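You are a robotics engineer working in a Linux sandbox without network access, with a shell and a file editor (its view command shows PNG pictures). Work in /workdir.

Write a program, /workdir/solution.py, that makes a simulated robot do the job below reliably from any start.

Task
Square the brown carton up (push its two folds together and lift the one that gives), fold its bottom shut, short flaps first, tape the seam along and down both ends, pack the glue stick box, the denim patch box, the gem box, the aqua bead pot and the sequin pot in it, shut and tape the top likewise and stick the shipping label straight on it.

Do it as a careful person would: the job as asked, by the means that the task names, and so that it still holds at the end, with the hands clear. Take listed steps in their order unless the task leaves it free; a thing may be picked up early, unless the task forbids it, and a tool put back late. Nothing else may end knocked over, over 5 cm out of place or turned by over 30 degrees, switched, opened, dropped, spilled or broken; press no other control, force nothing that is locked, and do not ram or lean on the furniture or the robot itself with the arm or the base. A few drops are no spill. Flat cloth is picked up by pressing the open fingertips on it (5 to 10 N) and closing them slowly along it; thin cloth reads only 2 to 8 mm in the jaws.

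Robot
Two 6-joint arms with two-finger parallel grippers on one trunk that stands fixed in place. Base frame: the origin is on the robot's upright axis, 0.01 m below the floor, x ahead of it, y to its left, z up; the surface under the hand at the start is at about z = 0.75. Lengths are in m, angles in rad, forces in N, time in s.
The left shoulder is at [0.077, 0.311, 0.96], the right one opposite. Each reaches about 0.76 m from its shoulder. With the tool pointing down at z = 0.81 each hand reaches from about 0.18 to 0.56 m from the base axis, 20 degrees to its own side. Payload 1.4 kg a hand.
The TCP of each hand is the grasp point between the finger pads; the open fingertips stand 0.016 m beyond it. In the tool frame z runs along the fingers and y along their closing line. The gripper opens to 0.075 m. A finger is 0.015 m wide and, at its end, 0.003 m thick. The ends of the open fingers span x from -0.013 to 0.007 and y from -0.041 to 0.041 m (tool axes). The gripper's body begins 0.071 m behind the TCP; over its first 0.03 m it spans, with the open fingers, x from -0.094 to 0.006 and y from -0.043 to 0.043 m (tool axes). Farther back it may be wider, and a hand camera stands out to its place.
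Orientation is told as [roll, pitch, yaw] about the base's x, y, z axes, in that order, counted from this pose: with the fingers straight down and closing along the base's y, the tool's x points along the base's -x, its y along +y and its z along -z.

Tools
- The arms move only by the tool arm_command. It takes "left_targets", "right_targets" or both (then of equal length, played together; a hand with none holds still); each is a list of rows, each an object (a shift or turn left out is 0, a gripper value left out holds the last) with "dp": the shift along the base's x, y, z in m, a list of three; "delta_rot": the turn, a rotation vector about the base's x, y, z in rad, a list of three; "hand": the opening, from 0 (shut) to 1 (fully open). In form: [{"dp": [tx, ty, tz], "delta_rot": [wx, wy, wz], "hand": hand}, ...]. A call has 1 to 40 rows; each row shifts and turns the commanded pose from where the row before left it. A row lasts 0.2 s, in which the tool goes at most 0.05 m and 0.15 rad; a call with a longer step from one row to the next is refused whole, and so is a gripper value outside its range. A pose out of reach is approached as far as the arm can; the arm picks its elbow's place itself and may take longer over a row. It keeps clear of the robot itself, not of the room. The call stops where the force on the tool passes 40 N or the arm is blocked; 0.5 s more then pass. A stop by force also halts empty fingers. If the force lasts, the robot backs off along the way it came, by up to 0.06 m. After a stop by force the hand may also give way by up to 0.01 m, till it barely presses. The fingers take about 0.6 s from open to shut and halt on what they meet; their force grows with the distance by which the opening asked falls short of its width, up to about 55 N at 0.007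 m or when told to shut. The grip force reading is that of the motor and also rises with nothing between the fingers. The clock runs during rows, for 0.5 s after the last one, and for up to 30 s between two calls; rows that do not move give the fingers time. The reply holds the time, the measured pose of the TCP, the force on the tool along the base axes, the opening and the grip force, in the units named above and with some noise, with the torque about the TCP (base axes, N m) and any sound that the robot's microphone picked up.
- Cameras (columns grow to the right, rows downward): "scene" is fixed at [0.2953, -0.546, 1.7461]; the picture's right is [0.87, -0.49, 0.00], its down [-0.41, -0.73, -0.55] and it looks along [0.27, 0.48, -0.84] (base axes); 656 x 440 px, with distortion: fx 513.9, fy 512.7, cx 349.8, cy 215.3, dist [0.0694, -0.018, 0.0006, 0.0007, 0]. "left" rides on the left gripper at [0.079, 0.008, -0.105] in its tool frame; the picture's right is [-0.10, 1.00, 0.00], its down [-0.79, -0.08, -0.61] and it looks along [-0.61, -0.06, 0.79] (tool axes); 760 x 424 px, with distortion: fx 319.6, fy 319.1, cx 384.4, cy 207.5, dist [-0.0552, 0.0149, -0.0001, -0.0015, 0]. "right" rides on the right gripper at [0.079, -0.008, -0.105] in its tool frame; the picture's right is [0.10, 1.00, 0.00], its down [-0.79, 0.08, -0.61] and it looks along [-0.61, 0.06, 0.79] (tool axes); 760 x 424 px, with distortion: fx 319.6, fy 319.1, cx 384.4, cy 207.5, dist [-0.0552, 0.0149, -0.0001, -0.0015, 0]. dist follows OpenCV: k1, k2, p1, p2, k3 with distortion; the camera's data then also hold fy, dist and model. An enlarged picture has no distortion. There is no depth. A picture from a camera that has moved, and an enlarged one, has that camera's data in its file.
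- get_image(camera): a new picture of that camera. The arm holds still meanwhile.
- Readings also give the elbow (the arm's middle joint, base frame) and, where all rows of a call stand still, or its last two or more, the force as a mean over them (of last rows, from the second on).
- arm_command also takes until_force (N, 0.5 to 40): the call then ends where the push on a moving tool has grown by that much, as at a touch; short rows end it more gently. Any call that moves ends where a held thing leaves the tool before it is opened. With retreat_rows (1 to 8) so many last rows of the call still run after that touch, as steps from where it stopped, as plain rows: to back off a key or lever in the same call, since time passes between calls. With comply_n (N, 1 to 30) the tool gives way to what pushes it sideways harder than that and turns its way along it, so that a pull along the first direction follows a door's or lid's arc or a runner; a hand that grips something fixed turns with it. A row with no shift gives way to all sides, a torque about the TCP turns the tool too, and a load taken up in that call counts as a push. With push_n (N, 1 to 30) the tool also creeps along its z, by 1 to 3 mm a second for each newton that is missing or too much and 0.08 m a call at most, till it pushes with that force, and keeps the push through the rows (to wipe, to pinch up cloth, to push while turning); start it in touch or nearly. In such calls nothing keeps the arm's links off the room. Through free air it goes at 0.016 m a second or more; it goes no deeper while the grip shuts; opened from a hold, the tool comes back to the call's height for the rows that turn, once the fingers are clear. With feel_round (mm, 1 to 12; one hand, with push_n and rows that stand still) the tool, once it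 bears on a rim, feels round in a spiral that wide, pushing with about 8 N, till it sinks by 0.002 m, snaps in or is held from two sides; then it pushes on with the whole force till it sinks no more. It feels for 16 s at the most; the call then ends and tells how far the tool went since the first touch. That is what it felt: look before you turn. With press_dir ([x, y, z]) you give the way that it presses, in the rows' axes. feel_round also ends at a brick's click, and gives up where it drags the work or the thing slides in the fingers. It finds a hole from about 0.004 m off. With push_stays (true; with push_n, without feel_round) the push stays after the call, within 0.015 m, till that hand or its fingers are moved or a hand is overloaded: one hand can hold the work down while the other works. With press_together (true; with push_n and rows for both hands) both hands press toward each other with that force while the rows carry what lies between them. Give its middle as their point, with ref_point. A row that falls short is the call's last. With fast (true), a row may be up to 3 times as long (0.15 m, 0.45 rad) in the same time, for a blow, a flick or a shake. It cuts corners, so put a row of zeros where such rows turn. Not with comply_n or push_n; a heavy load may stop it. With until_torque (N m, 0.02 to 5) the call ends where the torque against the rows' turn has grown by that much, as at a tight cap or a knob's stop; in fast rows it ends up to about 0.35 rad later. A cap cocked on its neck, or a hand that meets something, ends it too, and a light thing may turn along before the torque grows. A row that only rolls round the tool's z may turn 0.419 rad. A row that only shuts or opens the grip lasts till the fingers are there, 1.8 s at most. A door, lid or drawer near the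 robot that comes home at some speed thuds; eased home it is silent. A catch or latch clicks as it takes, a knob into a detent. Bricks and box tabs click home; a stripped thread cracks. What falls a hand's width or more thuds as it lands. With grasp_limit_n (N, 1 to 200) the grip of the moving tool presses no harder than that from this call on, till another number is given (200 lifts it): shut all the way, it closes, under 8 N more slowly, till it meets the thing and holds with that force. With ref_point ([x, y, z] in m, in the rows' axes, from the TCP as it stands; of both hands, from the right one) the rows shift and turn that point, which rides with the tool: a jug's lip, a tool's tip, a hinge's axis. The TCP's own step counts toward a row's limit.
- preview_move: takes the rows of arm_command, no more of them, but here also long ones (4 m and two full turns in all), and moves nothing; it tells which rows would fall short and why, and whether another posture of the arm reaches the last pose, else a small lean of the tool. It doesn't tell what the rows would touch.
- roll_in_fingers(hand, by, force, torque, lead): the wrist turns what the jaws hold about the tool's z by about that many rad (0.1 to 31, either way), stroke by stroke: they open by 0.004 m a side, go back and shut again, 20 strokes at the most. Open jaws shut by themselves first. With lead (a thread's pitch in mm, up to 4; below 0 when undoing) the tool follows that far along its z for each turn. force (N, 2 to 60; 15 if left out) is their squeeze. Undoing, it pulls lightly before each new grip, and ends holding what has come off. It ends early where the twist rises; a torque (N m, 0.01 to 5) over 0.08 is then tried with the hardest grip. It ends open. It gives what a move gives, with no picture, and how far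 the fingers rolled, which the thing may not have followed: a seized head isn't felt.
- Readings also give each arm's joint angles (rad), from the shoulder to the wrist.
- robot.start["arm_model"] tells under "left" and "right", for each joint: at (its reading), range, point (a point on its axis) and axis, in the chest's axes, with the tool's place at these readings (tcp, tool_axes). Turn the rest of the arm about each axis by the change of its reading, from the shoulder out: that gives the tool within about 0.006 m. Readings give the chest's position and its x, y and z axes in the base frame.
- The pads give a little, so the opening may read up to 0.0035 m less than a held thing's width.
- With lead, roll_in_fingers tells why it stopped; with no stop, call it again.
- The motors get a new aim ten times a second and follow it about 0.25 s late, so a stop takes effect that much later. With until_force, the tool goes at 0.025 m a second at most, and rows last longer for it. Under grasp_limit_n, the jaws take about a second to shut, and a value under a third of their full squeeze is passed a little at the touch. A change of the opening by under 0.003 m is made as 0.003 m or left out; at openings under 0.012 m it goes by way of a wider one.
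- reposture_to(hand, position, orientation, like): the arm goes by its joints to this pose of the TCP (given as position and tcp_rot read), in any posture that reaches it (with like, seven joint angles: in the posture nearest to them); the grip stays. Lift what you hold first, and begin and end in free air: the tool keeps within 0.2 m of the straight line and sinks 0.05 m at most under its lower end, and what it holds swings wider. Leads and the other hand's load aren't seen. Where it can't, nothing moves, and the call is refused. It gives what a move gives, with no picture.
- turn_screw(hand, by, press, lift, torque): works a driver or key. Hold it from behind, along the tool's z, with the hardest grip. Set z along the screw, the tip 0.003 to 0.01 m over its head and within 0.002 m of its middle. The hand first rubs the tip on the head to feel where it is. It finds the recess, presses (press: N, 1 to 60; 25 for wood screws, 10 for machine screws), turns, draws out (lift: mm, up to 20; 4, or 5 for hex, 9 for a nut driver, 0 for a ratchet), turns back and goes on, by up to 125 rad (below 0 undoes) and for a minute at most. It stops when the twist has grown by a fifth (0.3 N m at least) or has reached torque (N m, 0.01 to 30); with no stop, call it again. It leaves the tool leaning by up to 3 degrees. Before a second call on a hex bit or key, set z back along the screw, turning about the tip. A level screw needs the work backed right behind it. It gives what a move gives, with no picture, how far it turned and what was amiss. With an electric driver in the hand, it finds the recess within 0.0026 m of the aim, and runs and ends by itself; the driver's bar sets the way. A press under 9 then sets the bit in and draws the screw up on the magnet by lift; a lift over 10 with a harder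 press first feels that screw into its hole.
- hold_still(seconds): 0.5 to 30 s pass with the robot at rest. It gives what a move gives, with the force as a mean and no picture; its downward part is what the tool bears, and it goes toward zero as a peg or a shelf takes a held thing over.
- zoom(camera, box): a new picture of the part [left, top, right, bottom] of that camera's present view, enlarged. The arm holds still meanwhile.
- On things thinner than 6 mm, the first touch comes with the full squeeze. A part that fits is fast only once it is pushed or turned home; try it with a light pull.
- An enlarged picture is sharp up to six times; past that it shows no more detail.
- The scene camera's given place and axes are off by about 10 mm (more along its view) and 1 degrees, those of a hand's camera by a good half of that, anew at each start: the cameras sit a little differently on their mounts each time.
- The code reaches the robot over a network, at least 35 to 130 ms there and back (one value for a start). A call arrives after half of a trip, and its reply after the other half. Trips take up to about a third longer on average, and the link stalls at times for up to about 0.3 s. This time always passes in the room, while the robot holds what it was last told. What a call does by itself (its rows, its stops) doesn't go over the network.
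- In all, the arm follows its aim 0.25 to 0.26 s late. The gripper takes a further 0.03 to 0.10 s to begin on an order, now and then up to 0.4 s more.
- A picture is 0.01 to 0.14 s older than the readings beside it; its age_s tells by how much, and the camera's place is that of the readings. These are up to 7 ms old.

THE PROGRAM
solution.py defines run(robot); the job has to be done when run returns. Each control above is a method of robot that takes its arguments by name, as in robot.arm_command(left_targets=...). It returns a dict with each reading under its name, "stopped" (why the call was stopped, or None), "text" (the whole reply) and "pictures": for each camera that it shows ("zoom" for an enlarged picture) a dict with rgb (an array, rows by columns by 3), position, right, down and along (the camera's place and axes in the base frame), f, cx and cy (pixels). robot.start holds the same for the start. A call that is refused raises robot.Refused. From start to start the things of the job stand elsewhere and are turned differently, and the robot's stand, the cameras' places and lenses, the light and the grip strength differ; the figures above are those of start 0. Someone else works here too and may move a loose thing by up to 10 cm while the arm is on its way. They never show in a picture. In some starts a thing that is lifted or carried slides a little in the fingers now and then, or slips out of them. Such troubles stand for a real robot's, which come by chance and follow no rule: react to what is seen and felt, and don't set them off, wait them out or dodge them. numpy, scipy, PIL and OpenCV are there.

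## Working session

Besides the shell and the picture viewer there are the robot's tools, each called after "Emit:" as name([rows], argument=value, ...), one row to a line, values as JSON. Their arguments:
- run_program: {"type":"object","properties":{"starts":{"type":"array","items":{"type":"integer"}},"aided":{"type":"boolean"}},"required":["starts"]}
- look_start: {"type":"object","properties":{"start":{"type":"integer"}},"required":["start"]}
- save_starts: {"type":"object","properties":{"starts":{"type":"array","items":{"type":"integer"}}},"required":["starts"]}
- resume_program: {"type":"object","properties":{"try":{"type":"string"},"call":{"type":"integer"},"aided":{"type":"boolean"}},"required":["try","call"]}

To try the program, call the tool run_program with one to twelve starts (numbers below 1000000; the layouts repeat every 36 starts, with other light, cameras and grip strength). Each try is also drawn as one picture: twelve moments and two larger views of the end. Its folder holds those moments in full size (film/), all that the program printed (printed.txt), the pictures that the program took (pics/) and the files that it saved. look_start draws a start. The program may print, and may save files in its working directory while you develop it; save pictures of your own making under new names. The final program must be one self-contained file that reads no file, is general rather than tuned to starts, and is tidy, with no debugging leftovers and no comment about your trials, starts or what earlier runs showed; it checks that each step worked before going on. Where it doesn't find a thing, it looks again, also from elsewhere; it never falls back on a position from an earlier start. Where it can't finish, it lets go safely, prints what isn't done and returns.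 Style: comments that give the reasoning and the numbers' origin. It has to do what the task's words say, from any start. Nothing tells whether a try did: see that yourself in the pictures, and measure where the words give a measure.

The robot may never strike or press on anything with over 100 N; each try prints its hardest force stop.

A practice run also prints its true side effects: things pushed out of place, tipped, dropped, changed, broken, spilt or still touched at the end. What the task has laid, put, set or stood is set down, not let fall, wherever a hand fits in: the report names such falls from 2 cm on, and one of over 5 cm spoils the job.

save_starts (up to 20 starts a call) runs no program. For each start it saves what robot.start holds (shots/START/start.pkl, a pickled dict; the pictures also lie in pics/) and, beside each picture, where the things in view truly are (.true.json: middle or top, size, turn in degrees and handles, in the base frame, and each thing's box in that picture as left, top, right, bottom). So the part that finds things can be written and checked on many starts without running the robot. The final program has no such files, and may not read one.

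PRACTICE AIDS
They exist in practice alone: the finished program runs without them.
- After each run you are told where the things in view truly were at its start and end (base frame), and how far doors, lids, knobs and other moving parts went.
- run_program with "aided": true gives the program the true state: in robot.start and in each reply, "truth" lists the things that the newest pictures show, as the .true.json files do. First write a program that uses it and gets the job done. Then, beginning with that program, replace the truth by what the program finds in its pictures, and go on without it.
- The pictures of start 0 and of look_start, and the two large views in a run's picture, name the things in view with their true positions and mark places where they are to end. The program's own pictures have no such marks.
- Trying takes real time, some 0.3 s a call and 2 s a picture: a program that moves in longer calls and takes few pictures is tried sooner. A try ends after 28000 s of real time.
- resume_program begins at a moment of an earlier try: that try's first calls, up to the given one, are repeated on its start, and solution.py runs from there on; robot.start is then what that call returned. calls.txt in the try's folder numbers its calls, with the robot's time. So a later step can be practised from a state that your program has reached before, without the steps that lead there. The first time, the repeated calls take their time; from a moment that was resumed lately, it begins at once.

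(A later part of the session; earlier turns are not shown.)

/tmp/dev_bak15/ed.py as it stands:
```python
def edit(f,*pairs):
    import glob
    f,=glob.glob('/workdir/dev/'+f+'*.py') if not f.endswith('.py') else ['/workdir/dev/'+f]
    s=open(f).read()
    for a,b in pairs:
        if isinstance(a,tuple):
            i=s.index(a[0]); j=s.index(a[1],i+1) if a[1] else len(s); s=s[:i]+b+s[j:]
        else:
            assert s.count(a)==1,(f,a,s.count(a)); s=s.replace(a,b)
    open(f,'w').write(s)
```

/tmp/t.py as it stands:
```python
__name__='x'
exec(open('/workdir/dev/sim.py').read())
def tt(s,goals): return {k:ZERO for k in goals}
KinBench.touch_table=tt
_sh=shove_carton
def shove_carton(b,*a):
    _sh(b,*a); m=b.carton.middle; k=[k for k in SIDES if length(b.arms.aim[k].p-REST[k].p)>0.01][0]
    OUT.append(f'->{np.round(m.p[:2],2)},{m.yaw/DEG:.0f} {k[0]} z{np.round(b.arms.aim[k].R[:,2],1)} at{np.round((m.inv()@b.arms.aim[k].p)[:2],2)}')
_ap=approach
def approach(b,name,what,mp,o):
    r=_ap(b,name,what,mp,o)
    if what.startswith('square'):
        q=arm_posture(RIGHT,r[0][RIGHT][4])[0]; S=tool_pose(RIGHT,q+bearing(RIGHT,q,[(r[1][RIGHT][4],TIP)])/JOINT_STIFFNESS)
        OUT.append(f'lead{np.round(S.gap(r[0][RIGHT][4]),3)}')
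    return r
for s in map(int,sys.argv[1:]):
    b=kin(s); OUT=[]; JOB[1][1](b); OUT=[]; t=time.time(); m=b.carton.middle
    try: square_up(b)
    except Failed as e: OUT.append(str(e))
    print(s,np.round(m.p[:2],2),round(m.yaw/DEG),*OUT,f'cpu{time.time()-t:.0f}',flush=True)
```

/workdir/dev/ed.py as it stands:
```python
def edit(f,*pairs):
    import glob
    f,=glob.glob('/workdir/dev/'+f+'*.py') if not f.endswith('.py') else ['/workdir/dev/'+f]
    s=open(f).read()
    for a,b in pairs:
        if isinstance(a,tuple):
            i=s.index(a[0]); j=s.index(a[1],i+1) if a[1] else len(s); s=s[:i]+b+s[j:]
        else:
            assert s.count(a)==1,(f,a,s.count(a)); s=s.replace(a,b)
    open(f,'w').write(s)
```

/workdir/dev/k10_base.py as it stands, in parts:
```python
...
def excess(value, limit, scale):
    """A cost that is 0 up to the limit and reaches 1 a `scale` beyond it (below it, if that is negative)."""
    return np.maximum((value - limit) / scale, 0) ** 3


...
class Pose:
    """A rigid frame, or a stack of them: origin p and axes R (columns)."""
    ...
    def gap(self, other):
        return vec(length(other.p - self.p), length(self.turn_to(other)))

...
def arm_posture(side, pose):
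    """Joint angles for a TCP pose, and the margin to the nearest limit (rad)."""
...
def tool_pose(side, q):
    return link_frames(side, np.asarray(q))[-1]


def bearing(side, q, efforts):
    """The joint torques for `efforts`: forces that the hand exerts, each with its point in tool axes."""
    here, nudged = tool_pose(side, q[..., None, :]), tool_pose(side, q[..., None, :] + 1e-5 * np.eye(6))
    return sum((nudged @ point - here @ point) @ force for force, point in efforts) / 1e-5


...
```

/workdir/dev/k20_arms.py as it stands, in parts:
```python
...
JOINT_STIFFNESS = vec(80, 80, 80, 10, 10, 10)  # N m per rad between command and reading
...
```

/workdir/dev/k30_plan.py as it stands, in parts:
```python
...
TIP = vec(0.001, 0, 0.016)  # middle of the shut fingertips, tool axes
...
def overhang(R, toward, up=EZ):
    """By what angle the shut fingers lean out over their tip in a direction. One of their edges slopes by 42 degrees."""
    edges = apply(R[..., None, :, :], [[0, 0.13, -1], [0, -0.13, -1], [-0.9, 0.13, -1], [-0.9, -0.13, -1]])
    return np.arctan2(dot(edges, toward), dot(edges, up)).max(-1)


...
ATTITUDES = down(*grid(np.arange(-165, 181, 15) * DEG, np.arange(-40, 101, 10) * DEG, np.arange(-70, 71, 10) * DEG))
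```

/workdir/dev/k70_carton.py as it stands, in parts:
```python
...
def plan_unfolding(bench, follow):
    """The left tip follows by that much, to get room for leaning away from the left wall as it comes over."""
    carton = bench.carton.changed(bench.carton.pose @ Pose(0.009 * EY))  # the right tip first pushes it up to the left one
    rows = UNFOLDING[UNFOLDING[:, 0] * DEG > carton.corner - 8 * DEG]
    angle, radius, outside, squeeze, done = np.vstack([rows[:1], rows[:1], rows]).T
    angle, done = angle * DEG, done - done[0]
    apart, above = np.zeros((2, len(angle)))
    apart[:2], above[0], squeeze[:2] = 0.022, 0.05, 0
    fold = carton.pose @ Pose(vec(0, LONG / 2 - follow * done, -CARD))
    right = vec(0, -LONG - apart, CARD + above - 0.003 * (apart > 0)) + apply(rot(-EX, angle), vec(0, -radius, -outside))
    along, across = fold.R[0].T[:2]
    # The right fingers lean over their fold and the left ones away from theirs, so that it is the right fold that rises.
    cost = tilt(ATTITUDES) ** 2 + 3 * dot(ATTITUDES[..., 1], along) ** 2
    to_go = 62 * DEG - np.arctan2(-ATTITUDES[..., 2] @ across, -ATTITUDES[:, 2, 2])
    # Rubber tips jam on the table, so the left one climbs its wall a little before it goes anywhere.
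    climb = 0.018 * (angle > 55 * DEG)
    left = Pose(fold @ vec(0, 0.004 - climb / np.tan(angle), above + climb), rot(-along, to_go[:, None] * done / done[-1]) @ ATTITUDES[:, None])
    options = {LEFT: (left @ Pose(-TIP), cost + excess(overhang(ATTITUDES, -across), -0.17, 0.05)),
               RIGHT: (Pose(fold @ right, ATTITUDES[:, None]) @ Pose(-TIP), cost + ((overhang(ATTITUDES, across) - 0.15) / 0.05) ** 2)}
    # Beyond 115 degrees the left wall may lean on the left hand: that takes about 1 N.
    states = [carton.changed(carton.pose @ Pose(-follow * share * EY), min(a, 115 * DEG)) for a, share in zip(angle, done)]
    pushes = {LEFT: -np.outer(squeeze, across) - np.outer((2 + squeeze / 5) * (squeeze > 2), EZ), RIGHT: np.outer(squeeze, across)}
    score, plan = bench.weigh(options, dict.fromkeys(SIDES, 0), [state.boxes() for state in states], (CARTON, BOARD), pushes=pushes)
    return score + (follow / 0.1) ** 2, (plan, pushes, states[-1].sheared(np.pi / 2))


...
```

```bash
cd /workdir && cat > /tmp/e.py <<'EOF'
exec(open('/workdir/dev/ed.py').read())
edit('k70',
('''    options = {LEFT: (left @ Pose(-TIP), cost + excess(overhang(ATTITUDES, -across), -0.17, 0.05)),
               RIGHT: (Pose(fold @ right, ATTITUDES[:, None]) @ Pose(-TIP), cost + ((overhang(ATTITUDES, across) - 0.15) / 0.05) ** 2)}
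''','''    right = Pose(fold @ right, ATTITUDES[:, None]) @ Pose(-TIP)
    # A hand whose command is turned from it by 0.7 rad counts as blocked; friction makes a quarter of that.
    q = arm_posture(RIGHT, right[:, 2])[0]
    bend = right[:, 2].gap(tool_pose(RIGHT, q + bearing(RIGHT, q, [(squeeze.max() * across, TIP)]) / JOINT_STIFFNESS))[:, 1]
    options = {LEFT: (left @ Pose(-TIP), cost + excess(overhang(ATTITUDES, -across), -0.17, 0.05)),
               RIGHT: (right, cost + ((overhang(ATTITUDES, across) - 0.15) / 0.05) ** 2 + excess(bend, 0.44, 0.05))}
'''))
EOF
python3 /tmp/e.py; dev/J "LAST=2; SUBST=False" 0; python3 /tmp/t.py 9 7 | sed 's/0\././g; s/  */ /g'; python3 dev/dry.py 2 | tail -2; cat dev/k80_tape.py
```

```text
9 [ .39 -.03] -21 push-flat:2.0 ->[ .41 -.04],-14 r z[-.2 . -1. ] at[-.15 -.06] squar-up:1.9 lead[.113 .446] cpu13
7 [.47 .01] 59 push-flat:5.0! ->[ .38 -.06],24 l z[ .3 -.2 -.9] at[ .15 -.06] squar-up:2.5 lead[.119 .456] cpu35
> GAVE UP 0
dry calls 715 worst margin (np.float64(0.006), 104, 'right', array([ 0.246, -0.055,  1.148]))


# ----------------------------------------------------------------------------
# The tape gun
# ----------------------------------------------------------------------------
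HANDLE_WIDTH, HANDLE_OPENING = 0.022, 0.05
# For taping the hand has to hold the gun the other way round than it can take it from where it lies.
CARRY_GRIPS = Pose((-0.09, -0.027, 0.024), down(0, np.arange(-10, 31, 5) * DEG))
TAPING_GRIP = Pose((-0.08, -0.027, 0.024), down(np.pi, 0))


def take_gun(bench, grips, *destinations):
    def plans():
        strokes = stacked([bench.places[GUN] @ grips @ Pose(-0.06 * EZ)] + [place @ grips for place in (bench.places[GUN], *destinations)], 1)
        score, plan = bench.without(GUN).weigh({RIGHT: (strokes, tilt(grips.R) ** 2)}, {RIGHT: HANDLE_OPENING}, alone=True)
        return [(score, (plan,))]

    plan, = approach(bench, GUN, "take the tape gun", plans, HANDLE_OPENING)
    bench.take(RIGHT, GUN, plan[RIGHT][1], HANDLE_WIDTH, 200)


def check_gun_in_hand(bench):
    """See how the gun sits. The pads fix it across the handle, but it may slide and swing between them."""
    bench.check_hold(RIGHT)
    (_, pose, origin), (parts, inside, outside, _) = bench.held[RIGHT], LOOKS[GUN]
    views, hand = bench.views(RIGHT), bench.arms.pose(RIGHT)
    x, quality = fit_outline(views, lambda x: hand @ nudge(x) @ pose @ parts[:1], (0.008, 0.002, 0.006, 0.01, 0.06, 0.01), inside, outside,
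                             reaches=(40, 30, 20, 10, 5, 5))
    if quality > GOOD_FIT:
        bench.note_hold(RIGHT, GUN, nudge(x) @ pose, origin)


def park_gun(bench):
    """Lay the gun crosswise at the right, out of the way and where the hand can take it either way round."""
    x, y, yaw = grid(np.arange(0.3, 0.53, 0.02), np.arange(-0.6, -0.35, 0.02), np.arange(-180, 180, 10) * DEG)
    places = planar(x, y, bench.table, yaw) @ Pose(-TAPING_GRIP.p * (1, 1, 0))
    points, others = places[:, None] @ GUN_SHAPE.balls()[:, :3], bench.without(GUN)
    cost = (((x - 0.39) / 0.1) ** 2 + excess(points[..., 1].max(-1), -0.45, 0.08) + crowding(others, points, 0.06)
            + excess(bench.carton.boxes().distance(points).min(-1), 0.1, -0.04) + footing(bench, places @ GUN_CENTRE + 0.03 * EX))
    grips = stacked([TAPING_GRIP, *CARRY_GRIPS[2::5]])
    plan = others.choose("park the tape gun", {RIGHT: (places[:, None] @ grips, cost)}, {RIGHT: HANDLE_OPENING})
    place = plan[RIGHT][0] @ TAPING_GRIP.inv()
    take_gun(bench, CARRY_GRIPS, place)
    if bench.gun_home is None:
        bench.gun_home = bench.held[RIGHT][2]
    bench.set_down(RIGHT, place)


def return_gun(bench):
    home = bench.gun_home
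    take_gun(bench, CARRY_GRIPS, home)
    bench.set_down(RIGHT, home)
    has_moved(bench, GUN, [RIGHT])
    require((home.gap(bench.places[GUN]) < (0.02, 0.15)).all(), "the tape gun is not back in its place")


def gun_on_lid(x, z, lean):
    return Pose(vec(x, 0, z), rot(-EY, lean) @ axes(EY, -EZ)) @ Pose(-ROLLER)


# The roller's way in the lid's frame: x, z, lean of the gun in degrees, and push along x and z.
END = LONG / 2 + CARD + ROLLER_RADIUS
ROLL_FORCE, PIN_FORCE = 5.0, 19.0
UP_FIRST_END = {lean: [(-END - 0.03, -0.048, lean, 0, 0), (-END - 0.004, -0.05, lean, 0, 0), (-END, -0.052, lean, ROLL_FORCE, 0),
                       (-END, -0.006, lean, ROLL_FORCE, 0)] for lean in (40, 28, 16)}  # more upright, the roll clears a low thing
OVER_THE_EDGE = [(-END, -0.006, 32, 0, 0), (-END + 0.002, 0.016, 25, 0, 0)]
FIRST_HALF = [(-0.112, 0.016, 10, 0, 0), (-0.111, 0.0125, 10, 0, -ROLL_FORCE), (-0.015, 0.0125, 10, 0, -ROLL_FORCE)]
SECOND_HALF = [(0.05, 0.0125, 10, 0, -ROLL_FORCE), (0.118, 0.0125, 0, 0, -ROLL_FORCE), (0.118, 0.0125, 0, 0, 0)]
DOWN_LAST_END = [(END + 0.006, 0.016, -30, 0, 0), (END + 0.008, -0.012, -54, 0, 0), (END, -0.012, -54, 0, 0),
                 (END, -0.012, -54, -ROLL_FORCE, 0), (END, -0.062, -54, -ROLL_FORCE, 0)]
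CUT = [(END, -0.07, -50, -2, 0), (END + 0.006, -0.07, -22, -2, 0)]
CLEAR = [(END + 0.03, -0.06, -22, 0, 0), (END + 0.03, 0.045, -12, 0, 0), (0.0, 0.05, 15, 0, 0)]


def gun_stroke(bench, way):
    x, z, lean = np.transpose(way)[:3]
    return bench.carton.lid @ gun_on_lid(x, z, lean * DEG) @ bench.held[RIGHT][1].inv()


def gun_pushes(bench, way):
    along, up = np.transpose(way)[3:]
    return apply(bench.carton.lid.R, vec(along, 0, up))


def roller_miss(bench):
    """How far the roller is from where it is wanted, in the lid's axes."""
    arms = bench.arms
    return (arms.pose(RIGHT) @ arms.point[RIGHT] - arms.aim[RIGHT] @ arms.point[RIGHT]) @ bench.carton.lid.R


def roll_tape(bench, way):
    """Lead the roller along a way. Returns whether tape was heard to come off the roll."""
    heard = ""
    for pose, push in zip(gun_stroke(bench, way), gun_pushes(bench, way)):
        bench.arms.move({RIGHT: pose}, speed=0.025 if push.any() else 0.05, push={RIGHT: push})
        heard += bench.arms.reply.get("heard") or ""
        bench.check_hold(RIGHT)
        require(push[2] > -1 or length(roller_miss(bench)) < 0.022, "the roller has left the seam")
    return "rip" in heard


def plan_beside_gun(bench, way, holds, cost, opening, force):
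    """The best of the left hand's `holds` on the lid (poses of its fingertips) while the gun goes its `way`."""
    way, pressing = way[:1] + way, np.r_[0, np.ones(len(way))][:, None]
    strokes = bench.carton.lid @ holds[:, None].shifted(0.05 * (1 - pressing) * EZ) @ Pose(-TIP)
    return bench.weigh({RIGHT: (gun_stroke(bench, way)[None], 0), LEFT: (strokes, cost)}, {LEFT: opening, RIGHT: HANDLE_WIDTH},
                       pushes={LEFT: -force * pressing * EZ, RIGHT: gun_pushes(bench, way)})


def plan_straddle(bench):
    lean, twist, face = grid(np.arange(0, 60, 5) * DEG, np.arange(-20, 21, 10) * DEG, (0, np.pi))
    holds = Pose((0.06, 0, 0), rot(EZ, twist) @ rot(EY, lean) @ rot(EZ, face) @ TOOL_DOWN)
    return plan_beside_gun(bench, FIRST_HALF, holds, (lean - 0.5) ** 2 + twist**2, FULL_OPENING, HOLD_FORCE)


def plan_pin(bench):
    """A fingertip pins the carton to the table; near a corner it would only be a pivot."""
    x, attitude = grid((0.0, 0.05, 0.08, 0.105), range(len(ATTITUDES)))
    holds = Pose(vec(x, -0.066, 0), ATTITUDES[attitude])
    way = SECOND_HALF[-1:] + DOWN_LAST_END[::2] + CUT[1:] + CLEAR[:2]
    return plan_beside_gun(bench, way, holds, 0.5 * tilt(holds.R) ** 2 + (x / 0.08) ** 2, 0, PIN_FORCE)


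def as_taping(bench):
    """The bench as it will be, with the flaps down and the gun in the hand."""
    held = {RIGHT: (GUN, TAPING_GRIP.inv(), None), **bench.held}
    return bench.without(GUN).supposing(carton=bench.carton.changed(flaps={bench.carton.up: np.pi / 2}), held=held,
                                        load={LEFT: NO_BALLS, RIGHT: GUN_SHAPE.at(held[RIGHT][1]).balls()})


def plan_first_end(bench):
    return min((bench.weigh({RIGHT: (gun_stroke(bench, way)[None], (40 - lean) / 30)}, {RIGHT: HANDLE_WIDTH}, alone=True)[0], way)
               for lean, way in UP_FIRST_END.items())


def rate_taping(bench):
    return sum(plan(as_taping(bench))[0] for plan in (plan_first_end, plan_straddle, plan_pin))


def tape_seam(bench):
    """Up the right end, along the seam and down the left end, while the left hand holds the flaps down and steadies the carton."""
    arms = bench.arms
    take_gun(bench, TAPING_GRIP[None])

    def plans():
        scores, (way, hold, pin) = zip(*[plan(as_taping(bench)) for plan in (plan_first_end, plan_straddle, plan_pin)])
        return [(sum(scores), ({RIGHT: gun_stroke(bench, way), LEFT: hold[LEFT].shifted(0.02 * EZ)}, way, hold[LEFT], pin[LEFT]))]

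    _, up_first_end, hold, pin = approach(bench, CARTON, "tape the seam", plans, {LEFT: FULL_OPENING})
    check_gun_in_hand(bench)
    ajar, shut = bench.carton, as_taping(bench).carton
    arms.move({LEFT: hold[1]}, speed=0.05, push={LEFT: -HOLD_FORCE * EZ})
    bench.carton = shut
    ran = [roll_tape(bench, up_first_end)]
    # Pressed on the end, the roller tells better than the pictures where that is.
    bench.carton = shut.changed(shut.pose.shifted(np.clip(roller_miss(bench)[0], -0.012, 0.012) * shut.lid.R[:, 0]))
    ran.append(roll_tape(bench, OVER_THE_EDGE + FIRST_HALF))
    arms.press({LEFT: ZERO})
    arms.move({LEFT: hold[0]})
    bench.rest(LEFT)
    ran.append(roll_tape(bench, SECOND_HALF))
    bench.travel({LEFT: pin[0]}, {LEFT: 0})
    arms.move({LEFT: pin[1]}, speed=0.05)
    arms.press({LEFT: -PIN_FORCE * EZ}, rows=6)
    ran.append(roll_tape(bench, DOWN_LAST_END + CUT + CLEAR[:2]))
    arms.press({LEFT: ZERO})
    arms.move({LEFT: pin[0]})
    bench.rest(LEFT)
    roll_tape(bench, CLEAR[2:])
    bench.set_down(RIGHT, bench.held[RIGHT][2])
    views = find_carton(bench, ajar)
    require(all(ran), "the tape was not heard to run all the way")  # neither camera gets round to the far end
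    require(tape_shows(views, bench.carton), "the tape does not hold the seam shut")


def tape_shows(views, carton):
    """Whether the flaps are down and the seam is, all along, of a deeper colour than the card beside it (by 0.2 to 0.4 if taped)."""
    x = np.linspace(-0.1, 0.1, 11)[:, None]
    on, beside = [[np.median(sample(view.saturation, view.project(carton.lid @ vec(x, y * vec(-1, -0.7, 0.7, 1), 0)), unseen), 1)
                   for view in views] for y, unseen in ((0.013, 0), (0.06, 1))]
    return carton.flaps[carton.up].min() > 85 * DEG and np.subtract(on, beside).max(0).min() > 0.13
```

Emit:
run_program(starts=[1,7,9,14,19,23,25,30,31,32,34,17], aided=true)

```text
start 1: the program ran to its end; ended at 300 s after 152 calls; force stops 0; side effects: none; picture: runs/068_start1/film.png
truly, at the start (base frame, m): brown carton middle [0.354, 0.058, 0.74], turned -66.0 degrees; glue stick box middle [0.521, 0.338, 0.758], turned -89.0 degrees; brown carton inside top [0.313, 0.04, 0.827], turned -66.0 degrees; denim patch box middle [0.441, 0.337, 0.757], turned -89.0 degrees; gem box middle [0.359, 0.335, 0.759], turned -89.0 degrees; aqua bead pot middle [0.281, 0.379, 0.765], turned -89.0 degrees; sequin pot middle [0.282, 0.289, 0.765], turned -89.0 degrees; shipping label middle [0.573, -0.242, 0.813], turned -111.0 degrees; brown carton left bottom flap middle [0.257, 0.054, 0.747], turned to 0.0 degrees (shut 90.0, open 0.0); brown carton front bottom flap middle [0.268, 0.02, 0.74], turned to 0.0 degrees (shut 90.0, open 0.0); brown carton left wall middle [0.339, 0.09, 0.747], turned to 2.0 degrees (shut 90.0, open 0.0); brown carton back bottom flap middle [0.335, -0.136, 0.75], turned to 0.0 degrees (shut 90.0, open 0.0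); brown carton back wall middle [0.421, -0.098, 0.75], turned to 178.0 degrees (shut 90.0, open 0.0); brown carton left top flap middle [0.422, 0.126, 0.747], turned to 0.0 degrees (shut 90.0, open 0.0); brown carton right bottom flap middle [0.353, -0.166, 0.743], turned to -0.0 degrees (shut 90.0, open 0.0); brown carton front top flap middle [0.44, 0.095, 0.74], turned to 0.0 degrees (shut 90.0, open 0.0)
truly, at the end (base frame, m): brown carton middle [0.396, 0.028, 0.74], turned -86.0 degrees; glue stick box middle [0.521, 0.338, 0.758], turned -89.0 degrees; denim patch box middle [0.441, 0.337, 0.757], turned -89.0 degrees; aqua bead pot middle [0.281, 0.379, 0.765], turned -89.0 degrees; sequin pot middle [0.282, 0.289, 0.765], turned -89.0 degrees; shipping label middle [0.573, -0.242, 0.813], turned -111.0 degrees; brown carton left bottom flap middle [0.297, 0.149, 0.827], turned to 1.3 degrees (shut 90.0, open 0.0); brown carton back bottom flap middle [0.301, 0.034, 0.913], turned to 0.2 degrees (shut 90.0, open 0.0); brown carton right bottom flap middle [0.314, -0.094, 0.827], turned to 0.0 degrees (shut 90.0, open 0.0); brown carton left wall middle [0.387, 0.156, 0.826], turned to 93.9 degrees (shut 90.0, open 0.0); brown carton back wall middle [0.395, 0.04, 0.913], turned to 86.1 degrees (shut 90.0, open 0.0); brown carton right wall middle [0.404, -0.087, 0.827], turned to 93.9 degrees (shut 90.0, open 0.0); brown carton left top flap middle [0.477, 0.162, 0.826], turned to 0.0 degrees (shut 90.0, open 0.0); brown carton back top flap middle [0.489, 0.046, 0.913], turned to 0.0 degrees (shut 90.0, open 0.0); brown carton right top flap middle [0.493, -0.081, 0.827], turned to -0.0 degrees (shut 90.0, open 0.0); order board middle [0.401, 0.336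, 0.742], turned -89.0 degrees
truly, parts that move: brown carton left bottom flap turns from 90 (shut) to 0 (open) degrees: 0 at the start, 0 to 1.3 on the way, 1.3 at the end; brown carton front bottom flap turns from 90 (shut) to 0 (open) degrees: 0 at the start, 0 to 0.1 on the way, 0.1 at the end; brown carton left wall turns from 90 (shut) to 0 (open) degrees: 2 at the start, 2 to 135 on the way, 93.9 at the end; brown carton back bottom flap turns from 90 (shut) to 0 (open) degrees: 0 at the start, 0 to 0.2 on the way, 0.2 at the end; brown carton back wall turns from 90 (shut) to 0 (open) degrees: 178 at the start, 45 to 178 on the way, 86.1 at the end; brown carton left top flap turns from 90 (shut) to 0 (open) degrees: 0 at the start, 0 to 0 on the way, 0 at the end; brown carton right bottom flap turns from 90 (shut) to 0 (open) degrees: -0 at the start, -0 to -0 on the way, 0 at the end; brown carton front top flap turns from 90 (shut) to 0 (open) degrees: 0 at the start, 0 to 0.5 on the way, 0.5 at the end

start 7: the program ran to its end; ended at 373 s after 168 calls; force stops 0; side effects: none; picture: runs/068_start7/film.png
truly, at the start (base frame, m): brown carton middle [0.408, 0.055, 0.739], turned -30.0 degrees; glue stick box middle [0.563, 0.292, 0.757], turned -103.0 degrees; brown carton inside top [0.385, 0.017, 0.826], turned -30.0 degrees; denim patch box middle [0.485, 0.31, 0.756], turned -103.0 degrees; gem box middle [0.405, 0.328, 0.758], turned -103.0 degrees; aqua bead pot middle [0.339, 0.389, 0.764], turned -103.0 degrees; sequin pot middle [0.319, 0.301, 0.764], turned -103.0 degrees; shipping label middle [0.624, -0.244, 0.812], turned -102.0 degrees; brown carton left bottom flap middle [0.332, -0.005, 0.746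], turned to 0.0 degrees (shut 90.0, open 0.0); brown carton front bottom flap middle [0.36, -0.026, 0.739], turned to 0.0 degrees (shut 90.0, open 0.0); brown carton left wall middle [0.378, 0.073, 0.746], turned to 2.0 degrees (shut 90.0, open 0.0); brown carton back bottom flap middle [0.507, -0.112, 0.749], turned to 0.0 degrees (shut 90.0, open 0.0); brown carton left top flap middle [0.423, 0.15, 0.746], turned to 0.0 degrees (shut 90.0, open 0.0); brown carton front top flap middle [0.456, 0.136, 0.739], turned to 0.0 degrees (shut 90.0, open 0.0); brown carton back wall middle [0.554, -0.031, 0.749], turned to 178.0 degrees (shut 90.0, open 0.0); order board middle [0.446, 0.319, 0.741], turned -103.0 degrees
truly, at the end (base frame, m): brown carton middle [0.378, 0.023, 0.739], turned -83.0 degrees; glue stick box middle [0.563, 0.292, 0.757], turned -103.0 degrees; denim patch box middle [0.485, 0.31, 0.756], turned -103.0 degrees; gem box middle [0.405, 0.328, 0.758], turned -103.0 degrees; aqua bead pot middle [0.339, 0.389, 0.764], turned -103.0 degrees; shipping label middle [0.624, -0.244, 0.812], turned -102.0 degrees; brown carton left bottom flap middle [0.273, 0.139, 0.825], turned to 0.0 degrees (shut 90.0, open 0.0); brown carton back bottom flap middle [0.283, 0.023, 0.912], turned to 0.1 degrees (shut 90.0, open 0.0); brown carton left wall middle [0.362, 0.15, 0.825], turned to 94.0 degrees (shut 90.0, open 0.0); brown carton right bottom flap middle [0.303, -0.103, 0.826], turned to -0.0 degrees (shut 90.0, open 0.0); brown carton back wall middle [0.376, 0.035, 0.912], turned to 86.0 degrees (shut 90.0, open 0.0); brown carton right wall middle [0.392, -0.092, 0.826], turned to 94.0 degrees (shut 90.0, open 0.0); brown carton left top flap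 middle [0.451, 0.16, 0.825], turned to 0.6 degrees (shut 90.0, open 0.0); brown carton back top flap middle [0.469, 0.046, 0.912], turned to 0.3 degrees (shut 90.0, open 0.0); brown carton right top flap middle [0.481, -0.081, 0.826], turned to -0.1 degrees (shut 90.0, open 0.0); order board middle [0.446, 0.319, 0.741], turned -103.0 degrees
truly, parts that move: brown carton left bottom flap turns from 90 (shut) to 0 (open) degrees: 0 at the start, 0 to 0 on the way, 0 at the end; brown carton front bottom flap turns from 90 (shut) to 0 (open) degrees: 0 at the start, 0 to 0.2 on the way, 0.2 at the end; brown carton left wall turns from 90 (shut) to 0 (open) degrees: 2 at the start, 2 to 135 on the way, 94 at the end; brown carton back bottom flap turns from 90 (shut) to 0 (open) degrees: 0 at the start, 0 to 0.1 on the way, 0.1 at the end; brown carton left top flap turns from 90 (shut) to 0 (open) degrees: 0 at the start, 0 to 0.6 on the way, 0.6 at the end; brown carton front top flap turns from 90 (shut) to 0 (open) degrees: 0 at the start, 0 to 0.1 on the way, 0.1 at the end; brown carton back wall turns from 90 (shut) to 0 (open) degrees: 178 at the start, 45 to 178 on the way, 86 at the end; brown carton right bottom flap turns from 90 (shut) to 0 (open) degrees: -0 at the start, -0 to -0 on the way, -0 at the end

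start 9: the program ran to its end; ended at 322 s after 152 calls; force stops 0; side effects: none; picture: runs/068_start9/film.png
truly, at the start (base frame, m): brown carton middle [0.42, 0.048, 0.733], turned -110.0 degrees; glue stick box middle [0.445, 0.298, 0.751], turned 94.0 degrees; brown carton inside top [0.379, 0.063, 0.82], turned -110.0 degrees; denim patch box middle [0.525, 0.303, 0.75], turned 94.0 degrees; gem box middle [0.607, 0.308, 0.752], turned 94.0 degrees; aqua bead pot middle [0.688, 0.268, 0.758], turned 94.0 degrees; sequin pot middle [0.682, 0.358, 0.758], turned 94.0 degrees; shipping label middle [0.556, -0.303, 0.806], turned -103.0 degrees; brown carton back bottom flap middle [0.273, -0.079, 0.743], turned to 0.0 degrees (shut 90.0, open 0.0); brown carton right bottom flap middle [0.265, -0.113, 0.736], turned to -0.0 degrees (shut 90.0, open 0.0); brown carton back wall middle [0.361, -0.111, 0.743], turned to 178.0 degrees (shut 90.0, open 0.0); brown carton right wall middle [0.349, -0.145, 0.736], turned to 2.0 degrees (shut 90.0, open 0.0); brown carton front bottom flap middle [0.332, 0.08, 0.733], turned to 0.0 degrees (shut 90.0, open 0.0); brown carton left bottom flap middle [0.348, 0.112, 0.74], turned to 0.0 degrees (shut 90.0, open 0.0); brown carton left wall middle [0.433, 0.081, 0.74], turned to 2.0 degrees (shut 90.0, open 0.0); brown carton back top flap middle [0.449, -0.144, 0.743], turned to 0.0 degrees (shut 90.0, open 0.0)
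truly, at the end (base frame, m): brown carton middle [0.42, -0.006, 0.733], turned -105.0 degrees; glue stick box middle [0.445, 0.298, 0.751], turned 94.0 degrees; denim patch box middle [0.525, 0.303, 0.75], turned 94.0 degrees; gem box middle [0.607, 0.308, 0.752], turned 94.0 degrees; aqua bead pot middle [0.688, 0.268, 0.758], turned 94.0 degrees; sequin pot middle [0.682, 0.358, 0.758], turned 94.0 degrees; shipping label middle [0.556, -0.303, 0.806], turned -103.0 degrees; brown carton left bottom flap middle [0.36, 0.12, 0.819], turned to 0.0 degrees (shut 90.0, open 0.0); brown carton back bottom flap middle [0.322, -0.011, 0.904], turned to 0.5 degrees (shut 90.0, open 0.0); brown carton back wall middle [0.412, -0.035, 0.904], turned to 100.3 degrees (shut 90.0, open 0.0); brown carton right bottom flap middle [0.298, -0.115, 0.818], turned to -0.1 degrees (shut 90.0, open 0.0); brown carton right wall middle [0.385, -0.138, 0.818], turned to 79.7 degrees (shut 90.0, open 0.0); brown carton left wall middle [0.447, 0.097, 0.819], turned to 79.7 degrees (shut 90.0, open 0.0); brown carton back top flap middle [0.503, -0.059, 0.904], turned to 0.1 degrees (shut 90.0, open 0.0); brown carton right top flap middle [0.472, -0.161, 0.818], turned to -0.0 degrees (shut 90.0, open 0.0); brown carton left top flap middle [0.534, 0.074, 0.819], turned to 0.0 degrees (shut 90.0, open 0.0)
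truly, parts that move: brown carton back bottom flap turns from 90 (shut) to 0 (open) degrees: 0 at the start, 0 to 0.5 on the way, 0.5 at the end; brown carton right bottom flap turns from 90 (shut) to 0 (open) degrees: -0 at the start, -0.1 to -0 on the way, -0.1 at the end; brown carton back wall turns from 90 (shut) to 0 (open) degrees: 178 at the start, 46.8 to 178 on the way, 100.3 at the end; brown carton right wall turns from 90 (shut) to 0 (open) degrees: 2 at the start, 2 to 133.2 on the way, 79.7 at the end; brown carton front bottom flap turns from 90 (shut) to 0 (open) degrees: 0 at the start, 0 to 0 on the way, 0 at the end; brown carton left bottom flap turns from 90 (shut) to 0 (open) degrees: 0 at the start, 0 to 0 on the way, 0 at the end; brown carton left wall turns from 90 (shut) to 0 (open) degrees: 2 at the start, 2 to 133.2 on the way, 79.7 at the end; brown carton back top flap turns from 90 (shut) to 0 (open) degrees: 0 at the start, 0 to 0.1 on the way, 0.1 at the end

start 14: the program ran to its end; ended at 273 s after 134 calls; force stops 0; side effects: none; picture: runs/068_start14/film.png
truly, at the start (base frame, m): brown carton middle [0.422, 0.011, 0.748], turned -104.0 degrees; glue stick box middle [0.433, 0.254, 0.767], turned 94.0 degrees; brown carton inside top [0.379, 0.022, 0.835], turned -104.0 degrees; denim patch box middle [0.513, 0.26, 0.766], turned 94.0 degrees; gem box middle [0.595, 0.266, 0.768], turned 94.0 degrees; aqua bead pot middle [0.676, 0.227, 0.774], turned 94.0 degrees; sequin pot middle [0.669, 0.317, 0.774], turned 94.0 degrees; shipping label middle [0.64, -0.319, 0.822], turned -93.0 degrees; brown carton back bottom flap middle [0.291, -0.132, 0.758], turned to 0.0 degrees (shut 90.0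, open 0.0); brown carton front bottom flap middle [0.331, 0.033, 0.748], turned to 0.0 degrees (shut 90.0, open 0.0); brown carton left bottom flap middle [0.343, 0.067, 0.755], turned to 0.0 degrees (shut 90.0, open 0.0); brown carton right bottom flap middle [0.286, -0.167, 0.751], turned to -0.0 degrees (shut 90.0, open 0.0); brown carton back wall middle [0.382, -0.154, 0.758], turned to 178.0 degrees (shut 90.0, open 0.0); brown carton left wall middle [0.431, 0.045, 0.755], turned to 2.0 degrees (shut 90.0, open 0.0); brown carton back top flap middle [0.473, -0.176, 0.758], turned to 0.0 degrees (shut 90.0, open 0.0); brown carton front top flap middle [0.514, -0.011, 0.748], turned to 0.0 degrees (shut 90.0, open 0.0)
truly, at the end (base frame, m): brown carton middle [0.41, -0.046, 0.748], turned -105.0 degrees; glue stick box middle [0.433, 0.254, 0.767], turned 94.0 degrees; denim patch box middle [0.513, 0.26, 0.766], turned 94.0 degrees; gem box middle [0.595, 0.266, 0.768], turned 94.0 degrees; aqua bead pot middle [0.676, 0.227, 0.774], turned 94.0 degrees; sequin pot middle [0.669, 0.317, 0.774], turned 94.0 degrees; shipping label middle [0.64, -0.319, 0.822], turned -93.0 degrees; brown carton back bottom flap middle [0.315, -0.039, 0.921], turned to 0.0 degrees (shut 90.0, open 0.0); brown carton left bottom flap middle [0.354, 0.086, 0.835], turned to -0.0 degrees (shut 90.0, open 0.0); brown carton back wall middle [0.406, -0.064, 0.921], turned to 96.2 degrees (shut 90.0, open 0.0); brown carton right bottom flap middle [0.289, -0.148, 0.835], turned to 0.0 degrees (shut 90.0, open 0.0); brown carton right wall middle [0.376, -0.172, 0.835], turned to 83.8 degrees (shut 90.0, open 0.0); brown carton left wall middle [0.44, 0.063, 0.835], turned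 to 83.8 degrees (shut 90.0, open 0.0); brown carton back top flap middle [0.496, -0.089, 0.921], turned to 0.0 degrees (shut 90.0, open 0.0); brown carton right top flap middle [0.462, -0.196, 0.835], turned to 0.0 degrees (shut 90.0, open 0.0); brown carton left top flap middle [0.527, 0.038, 0.835], turned to 1.1 degrees (shut 90.0, open 0.0)
truly, parts that move: brown carton back bottom flap turns from 90 (shut) to 0 (open) degrees: 0 at the start, 0 to 0 on the way, 0 at the end; brown carton front bottom flap turns from 90 (shut) to 0 (open) degrees: 0 at the start, 0 to 0.2 on the way, 0.1 at the end; brown carton left bottom flap turns from 90 (shut) to 0 (open) degrees: 0 at the start, 0 to 0 on the way, -0 at the end; brown carton right bottom flap turns from 90 (shut) to 0 (open) degrees: -0 at the start, -0 to -0 on the way, 0 at the end; brown carton back wall turns from 90 (shut) to 0 (open) degrees: 178 at the start, 45.8 to 178 on the way, 96.2 at the end; brown carton left wall turns from 90 (shut) to 0 (open) degrees: 2 at the start, 2 to 134.2 on the way, 83.8 at the end; brown carton back top flap turns from 90 (shut) to 0 (open) degrees: 0 at the start, 0 to 0 on the way, 0 at the end; brown carton front top flap turns from 90 (shut) to 0 (open) degrees: 0 at the start, 0 to 0 on the way, -0 at the end

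start 19: the program ran to its end; ended at 370 s after 166 calls; force stops 0; side effects: none; picture: runs/068_start19/film.png
truly, at the start (base frame, m): brown carton middle [0.491, 0.066, 0.748], turned -68.0 degrees; glue stick box middle [0.636, 0.333, 0.766], turned -88.0 degrees; brown carton inside top [0.45, 0.049, 0.834], turned -68.0 degrees; denim patch box middle [0.556, 0.331, 0.765], turned -88.0 degrees; gem box middle [0.474, 0.328, 0.767], turned -88.0 degrees; aqua bead pot middle [0.395, 0.371, 0.773], turned -88.0 degrees; sequin pot middle [0.398, 0.281, 0.773], turned -88.0 degrees; shipping label middle [0.709, -0.255, 0.821], turned -96.0 degrees; brown carton front bottom flap middle [0.404, 0.031, 0.748], turned to 0.0 degrees (shut 90.0, open 0.0); brown carton left bottom flap middle [0.395, 0.066, 0.754], turned to 0.0 degrees (shut 90.0, open 0.0); brown carton back bottom flap middle [0.466, -0.127, 0.757], turned to 0.0 degrees (shut 90.0, open 0.0); brown carton right bottom flap middle [0.483, -0.158, 0.751], turned to -0.0 degrees (shut 90.0, open 0.0); brown carton left wall middle [0.478, 0.099, 0.754], turned to 2.0 degrees (shut 90.0, open 0.0); brown carton back wall middle [0.553, -0.092, 0.757], turned to 178.0 degrees (shut 90.0, open 0.0); brown carton right wall middle [0.566, -0.125, 0.751], turned to 2.0 degrees (shut 90.0, open 0.0); brown carton left top flap middle [0.562, 0.131, 0.754], turned to 0.0 degrees (shut 90.0, open 0.0)
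truly, at the end (base frame, m): brown carton middle [0.429, -0.018, 0.748], turned -83.0 degrees; glue stick box middle [0.636, 0.333, 0.766], turned -88.0 degrees; denim patch box middle [0.556, 0.331, 0.765], turned -88.0 degrees; gem box middle [0.474, 0.328, 0.767], turned -88.0 degrees; aqua bead pot middle [0.395, 0.371, 0.773], turned -88.0 degrees; sequin pot middle [0.398, 0.281, 0.773], turned -88.0 degrees; shipping label middle [0.709, -0.255, 0.821], turned -96.0 degrees; brown carton left bottom flap middle [0.324, 0.097, 0.834], turned to 0.0 degrees (shut 90.0, open 0.0); brown carton back bottom flap middle [0.335, -0.018, 0.921], turned to 0.0 degrees (shut 90.0, open 0.0); brown carton left wall middle [0.414, 0.108, 0.834], turned to 94.0 degrees (shut 90.0, open 0.0); brown carton right bottom flap middle [0.355, -0.145, 0.834], turned to -0.0 degrees (shut 90.0, open 0.0); brown carton back wall middle [0.428, -0.006, 0.921], turned to 86.0 degrees (shut 90.0, open 0.0); brown carton right wall middle [0.444, -0.133, 0.834], turned to 94.0 degrees (shut 90.0, open 0.0); brown carton left top flap middle [0.503, 0.119, 0.834], turned to 0.4 degrees (shut 90.0, open 0.0); brown carton back top flap middle [0.521, 0.005, 0.921], turned to 0.4 degrees (shut 90.0, open 0.0); brown carton right top flap middle [0.533, -0.122, 0.834], turned to -0.1 degrees (shut 90.0, open 0.0)
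truly, parts that move: brown carton front bottom flap turns from 90 (shut) to 0 (open) degrees: 0 at the start, 0 to 0.2 on the way, 0.2 at the end; brown carton left bottom flap turns from 90 (shut) to 0 (open) degrees: 0 at the start, 0 to 0 on the way, 0 at the end; brown carton back bottom flap turns from 90 (shut) to 0 (open) degrees: 0 at the start, 0 to 0 on the way, 0 at the end; brown carton right bottom flap turns from 90 (shut) to 0 (open) degrees: -0 at the start, -0 to -0 on the way, -0 at the end; brown carton left wall turns from 90 (shut) to 0 (open) degrees: 2 at the start, 2 to 135 on the way, 94 at the end; brown carton back wall turns from 90 (shut) to 0 (open) degrees: 178 at the start, 45 to 178 on the way, 86 at the end; brown carton right wall turns from 90 (shut) to 0 (open) degrees: 2 at the start, 2 to 135 on the way, 94 at the end; brown carton left top flap turns from 90 (shut) to 0 (open) degrees: 0 at the start, 0 to 0.4 on the way, 0.4 at the end

start 23: the program ran to its end; ended at 309 s after 153 calls; force stops 0; side effects: none; picture: runs/068_start23/film.png
truly, at the start (base frame, m): glue stick box middle [0.706, 0.442, 0.761], turned -94.0 degrees; brown carton inside top [0.462, 0.169, 0.829], turned -90.0 degrees; denim patch box middle [0.626, 0.448, 0.76], turned -94.0 degrees; gem box middle [0.544, 0.454, 0.762], turned -94.0 degrees; aqua bead pot middle [0.47, 0.504, 0.768], turned -94.0 degrees; sequin pot middle [0.463, 0.415, 0.768], turned -94.0 degrees; shipping label middle [0.758, -0.11, 0.816], turned -85.0 degrees; brown carton back bottom flap middle [0.412, -0.001, 0.752], turned to 0.0 degrees (shut 90.0, open 0.0); brown carton right bottom flap middle [0.416, -0.036, 0.746], turned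 to -0.0 degrees (shut 90.0, open 0.0); brown carton front bottom flap middle [0.413, 0.169, 0.743], turned to 0.0 degrees (shut 90.0, open 0.0); brown carton back wall middle [0.506, -0.001, 0.752], turned to 178.0 degrees (shut 90.0, open 0.0); brown carton left bottom flap middle [0.417, 0.204, 0.749], turned to 0.0 degrees (shut 90.0, open 0.0); brown carton right wall middle [0.506, -0.037, 0.746], turned to 2.0 degrees (shut 90.0, open 0.0); brown carton left wall middle [0.507, 0.204, 0.749], turned to 2.0 degrees (shut 90.0, open 0.0); order board middle [0.586, 0.451, 0.745], turned -94.0 degrees; brown carton back top flap middle [0.6, -0.002, 0.752], turned to 0.0 degrees (shut 90.0, open 0.0)
truly, at the end (base frame, m): brown carton middle [0.503, 0.052, 0.743], turned -97.0 degrees; glue stick box middle [0.706, 0.442, 0.761], turned -94.0 degrees; denim patch box middle [0.626, 0.448, 0.76], turned -94.0 degrees; gem box middle [0.544, 0.454, 0.762], turned -94.0 degrees; aqua bead pot middle [0.47, 0.504, 0.768], turned -94.0 degrees; sequin pot middle [0.463, 0.415, 0.768], turned -94.0 degrees; shipping label middle [0.758, -0.11, 0.816], turned -85.0 degrees; brown carton back bottom flap middle [0.408, 0.044, 0.915], turned to 0.0 degrees (shut 90.0, open 0.0); brown carton left bottom flap middle [0.429, 0.174, 0.829], turned to 0.0 degrees (shut 90.0, open 0.0); brown carton right bottom flap middle [0.397, -0.067, 0.828], turned to 0.0 degrees (shut 90.0, open 0.0); brown carton back wall middle [0.501, 0.031, 0.915], turned to 97.2 degrees (shut 90.0, open 0.0); brown carton right wall middle [0.486, -0.079, 0.829], turned to 82.8 degrees (shut 90.0, open 0.0); brown carton left wall middle [0.518, 0.163, 0.829], turned to 82.8 degrees (shut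 90.0, open 0.0); brown carton back top flap middle [0.594, 0.019, 0.915], turned to 0.0 degrees (shut 90.0, open 0.0); brown carton right top flap middle [0.576, -0.09, 0.828], turned to -0.0 degrees (shut 90.0, open 0.0); brown carton left top flap middle [0.607, 0.151, 0.829], turned to -0.0 degrees (shut 90.0, open 0.0)
truly, parts that move: brown carton back bottom flap turns from 90 (shut) to 0 (open) degrees: 0 at the start, 0 to 0 on the way, 0 at the end; brown carton right bottom flap turns from 90 (shut) to 0 (open) degrees: -0 at the start, -0 to -0 on the way, 0 at the end; brown carton front bottom flap turns from 90 (shut) to 0 (open) degrees: 0 at the start, 0 to 0 on the way, -0 at the end; brown carton back wall turns from 90 (shut) to 0 (open) degrees: 178 at the start, 45.8 to 178 on the way, 97.2 at the end; brown carton left bottom flap turns from 90 (shut) to 0 (open) degrees: 0 at the start, 0 to 0 on the way, 0 at the end; brown carton right wall turns from 90 (shut) to 0 (open) degrees: 2 at the start, 2 to 134.2 on the way, 82.8 at the end; brown carton left wall turns from 90 (shut) to 0 (open) degrees: 2 at the start, 2 to 134.2 on the way, 82.8 at the end; brown carton back top flap turns from 90 (shut) to 0 (open) degrees: 0 at the start, 0 to 0 on the way, 0 at the end

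start 25: the program ran to its end; ended at 380 s after 170 calls; force stops 0; side effects: none; picture: runs/068_start25/film.png
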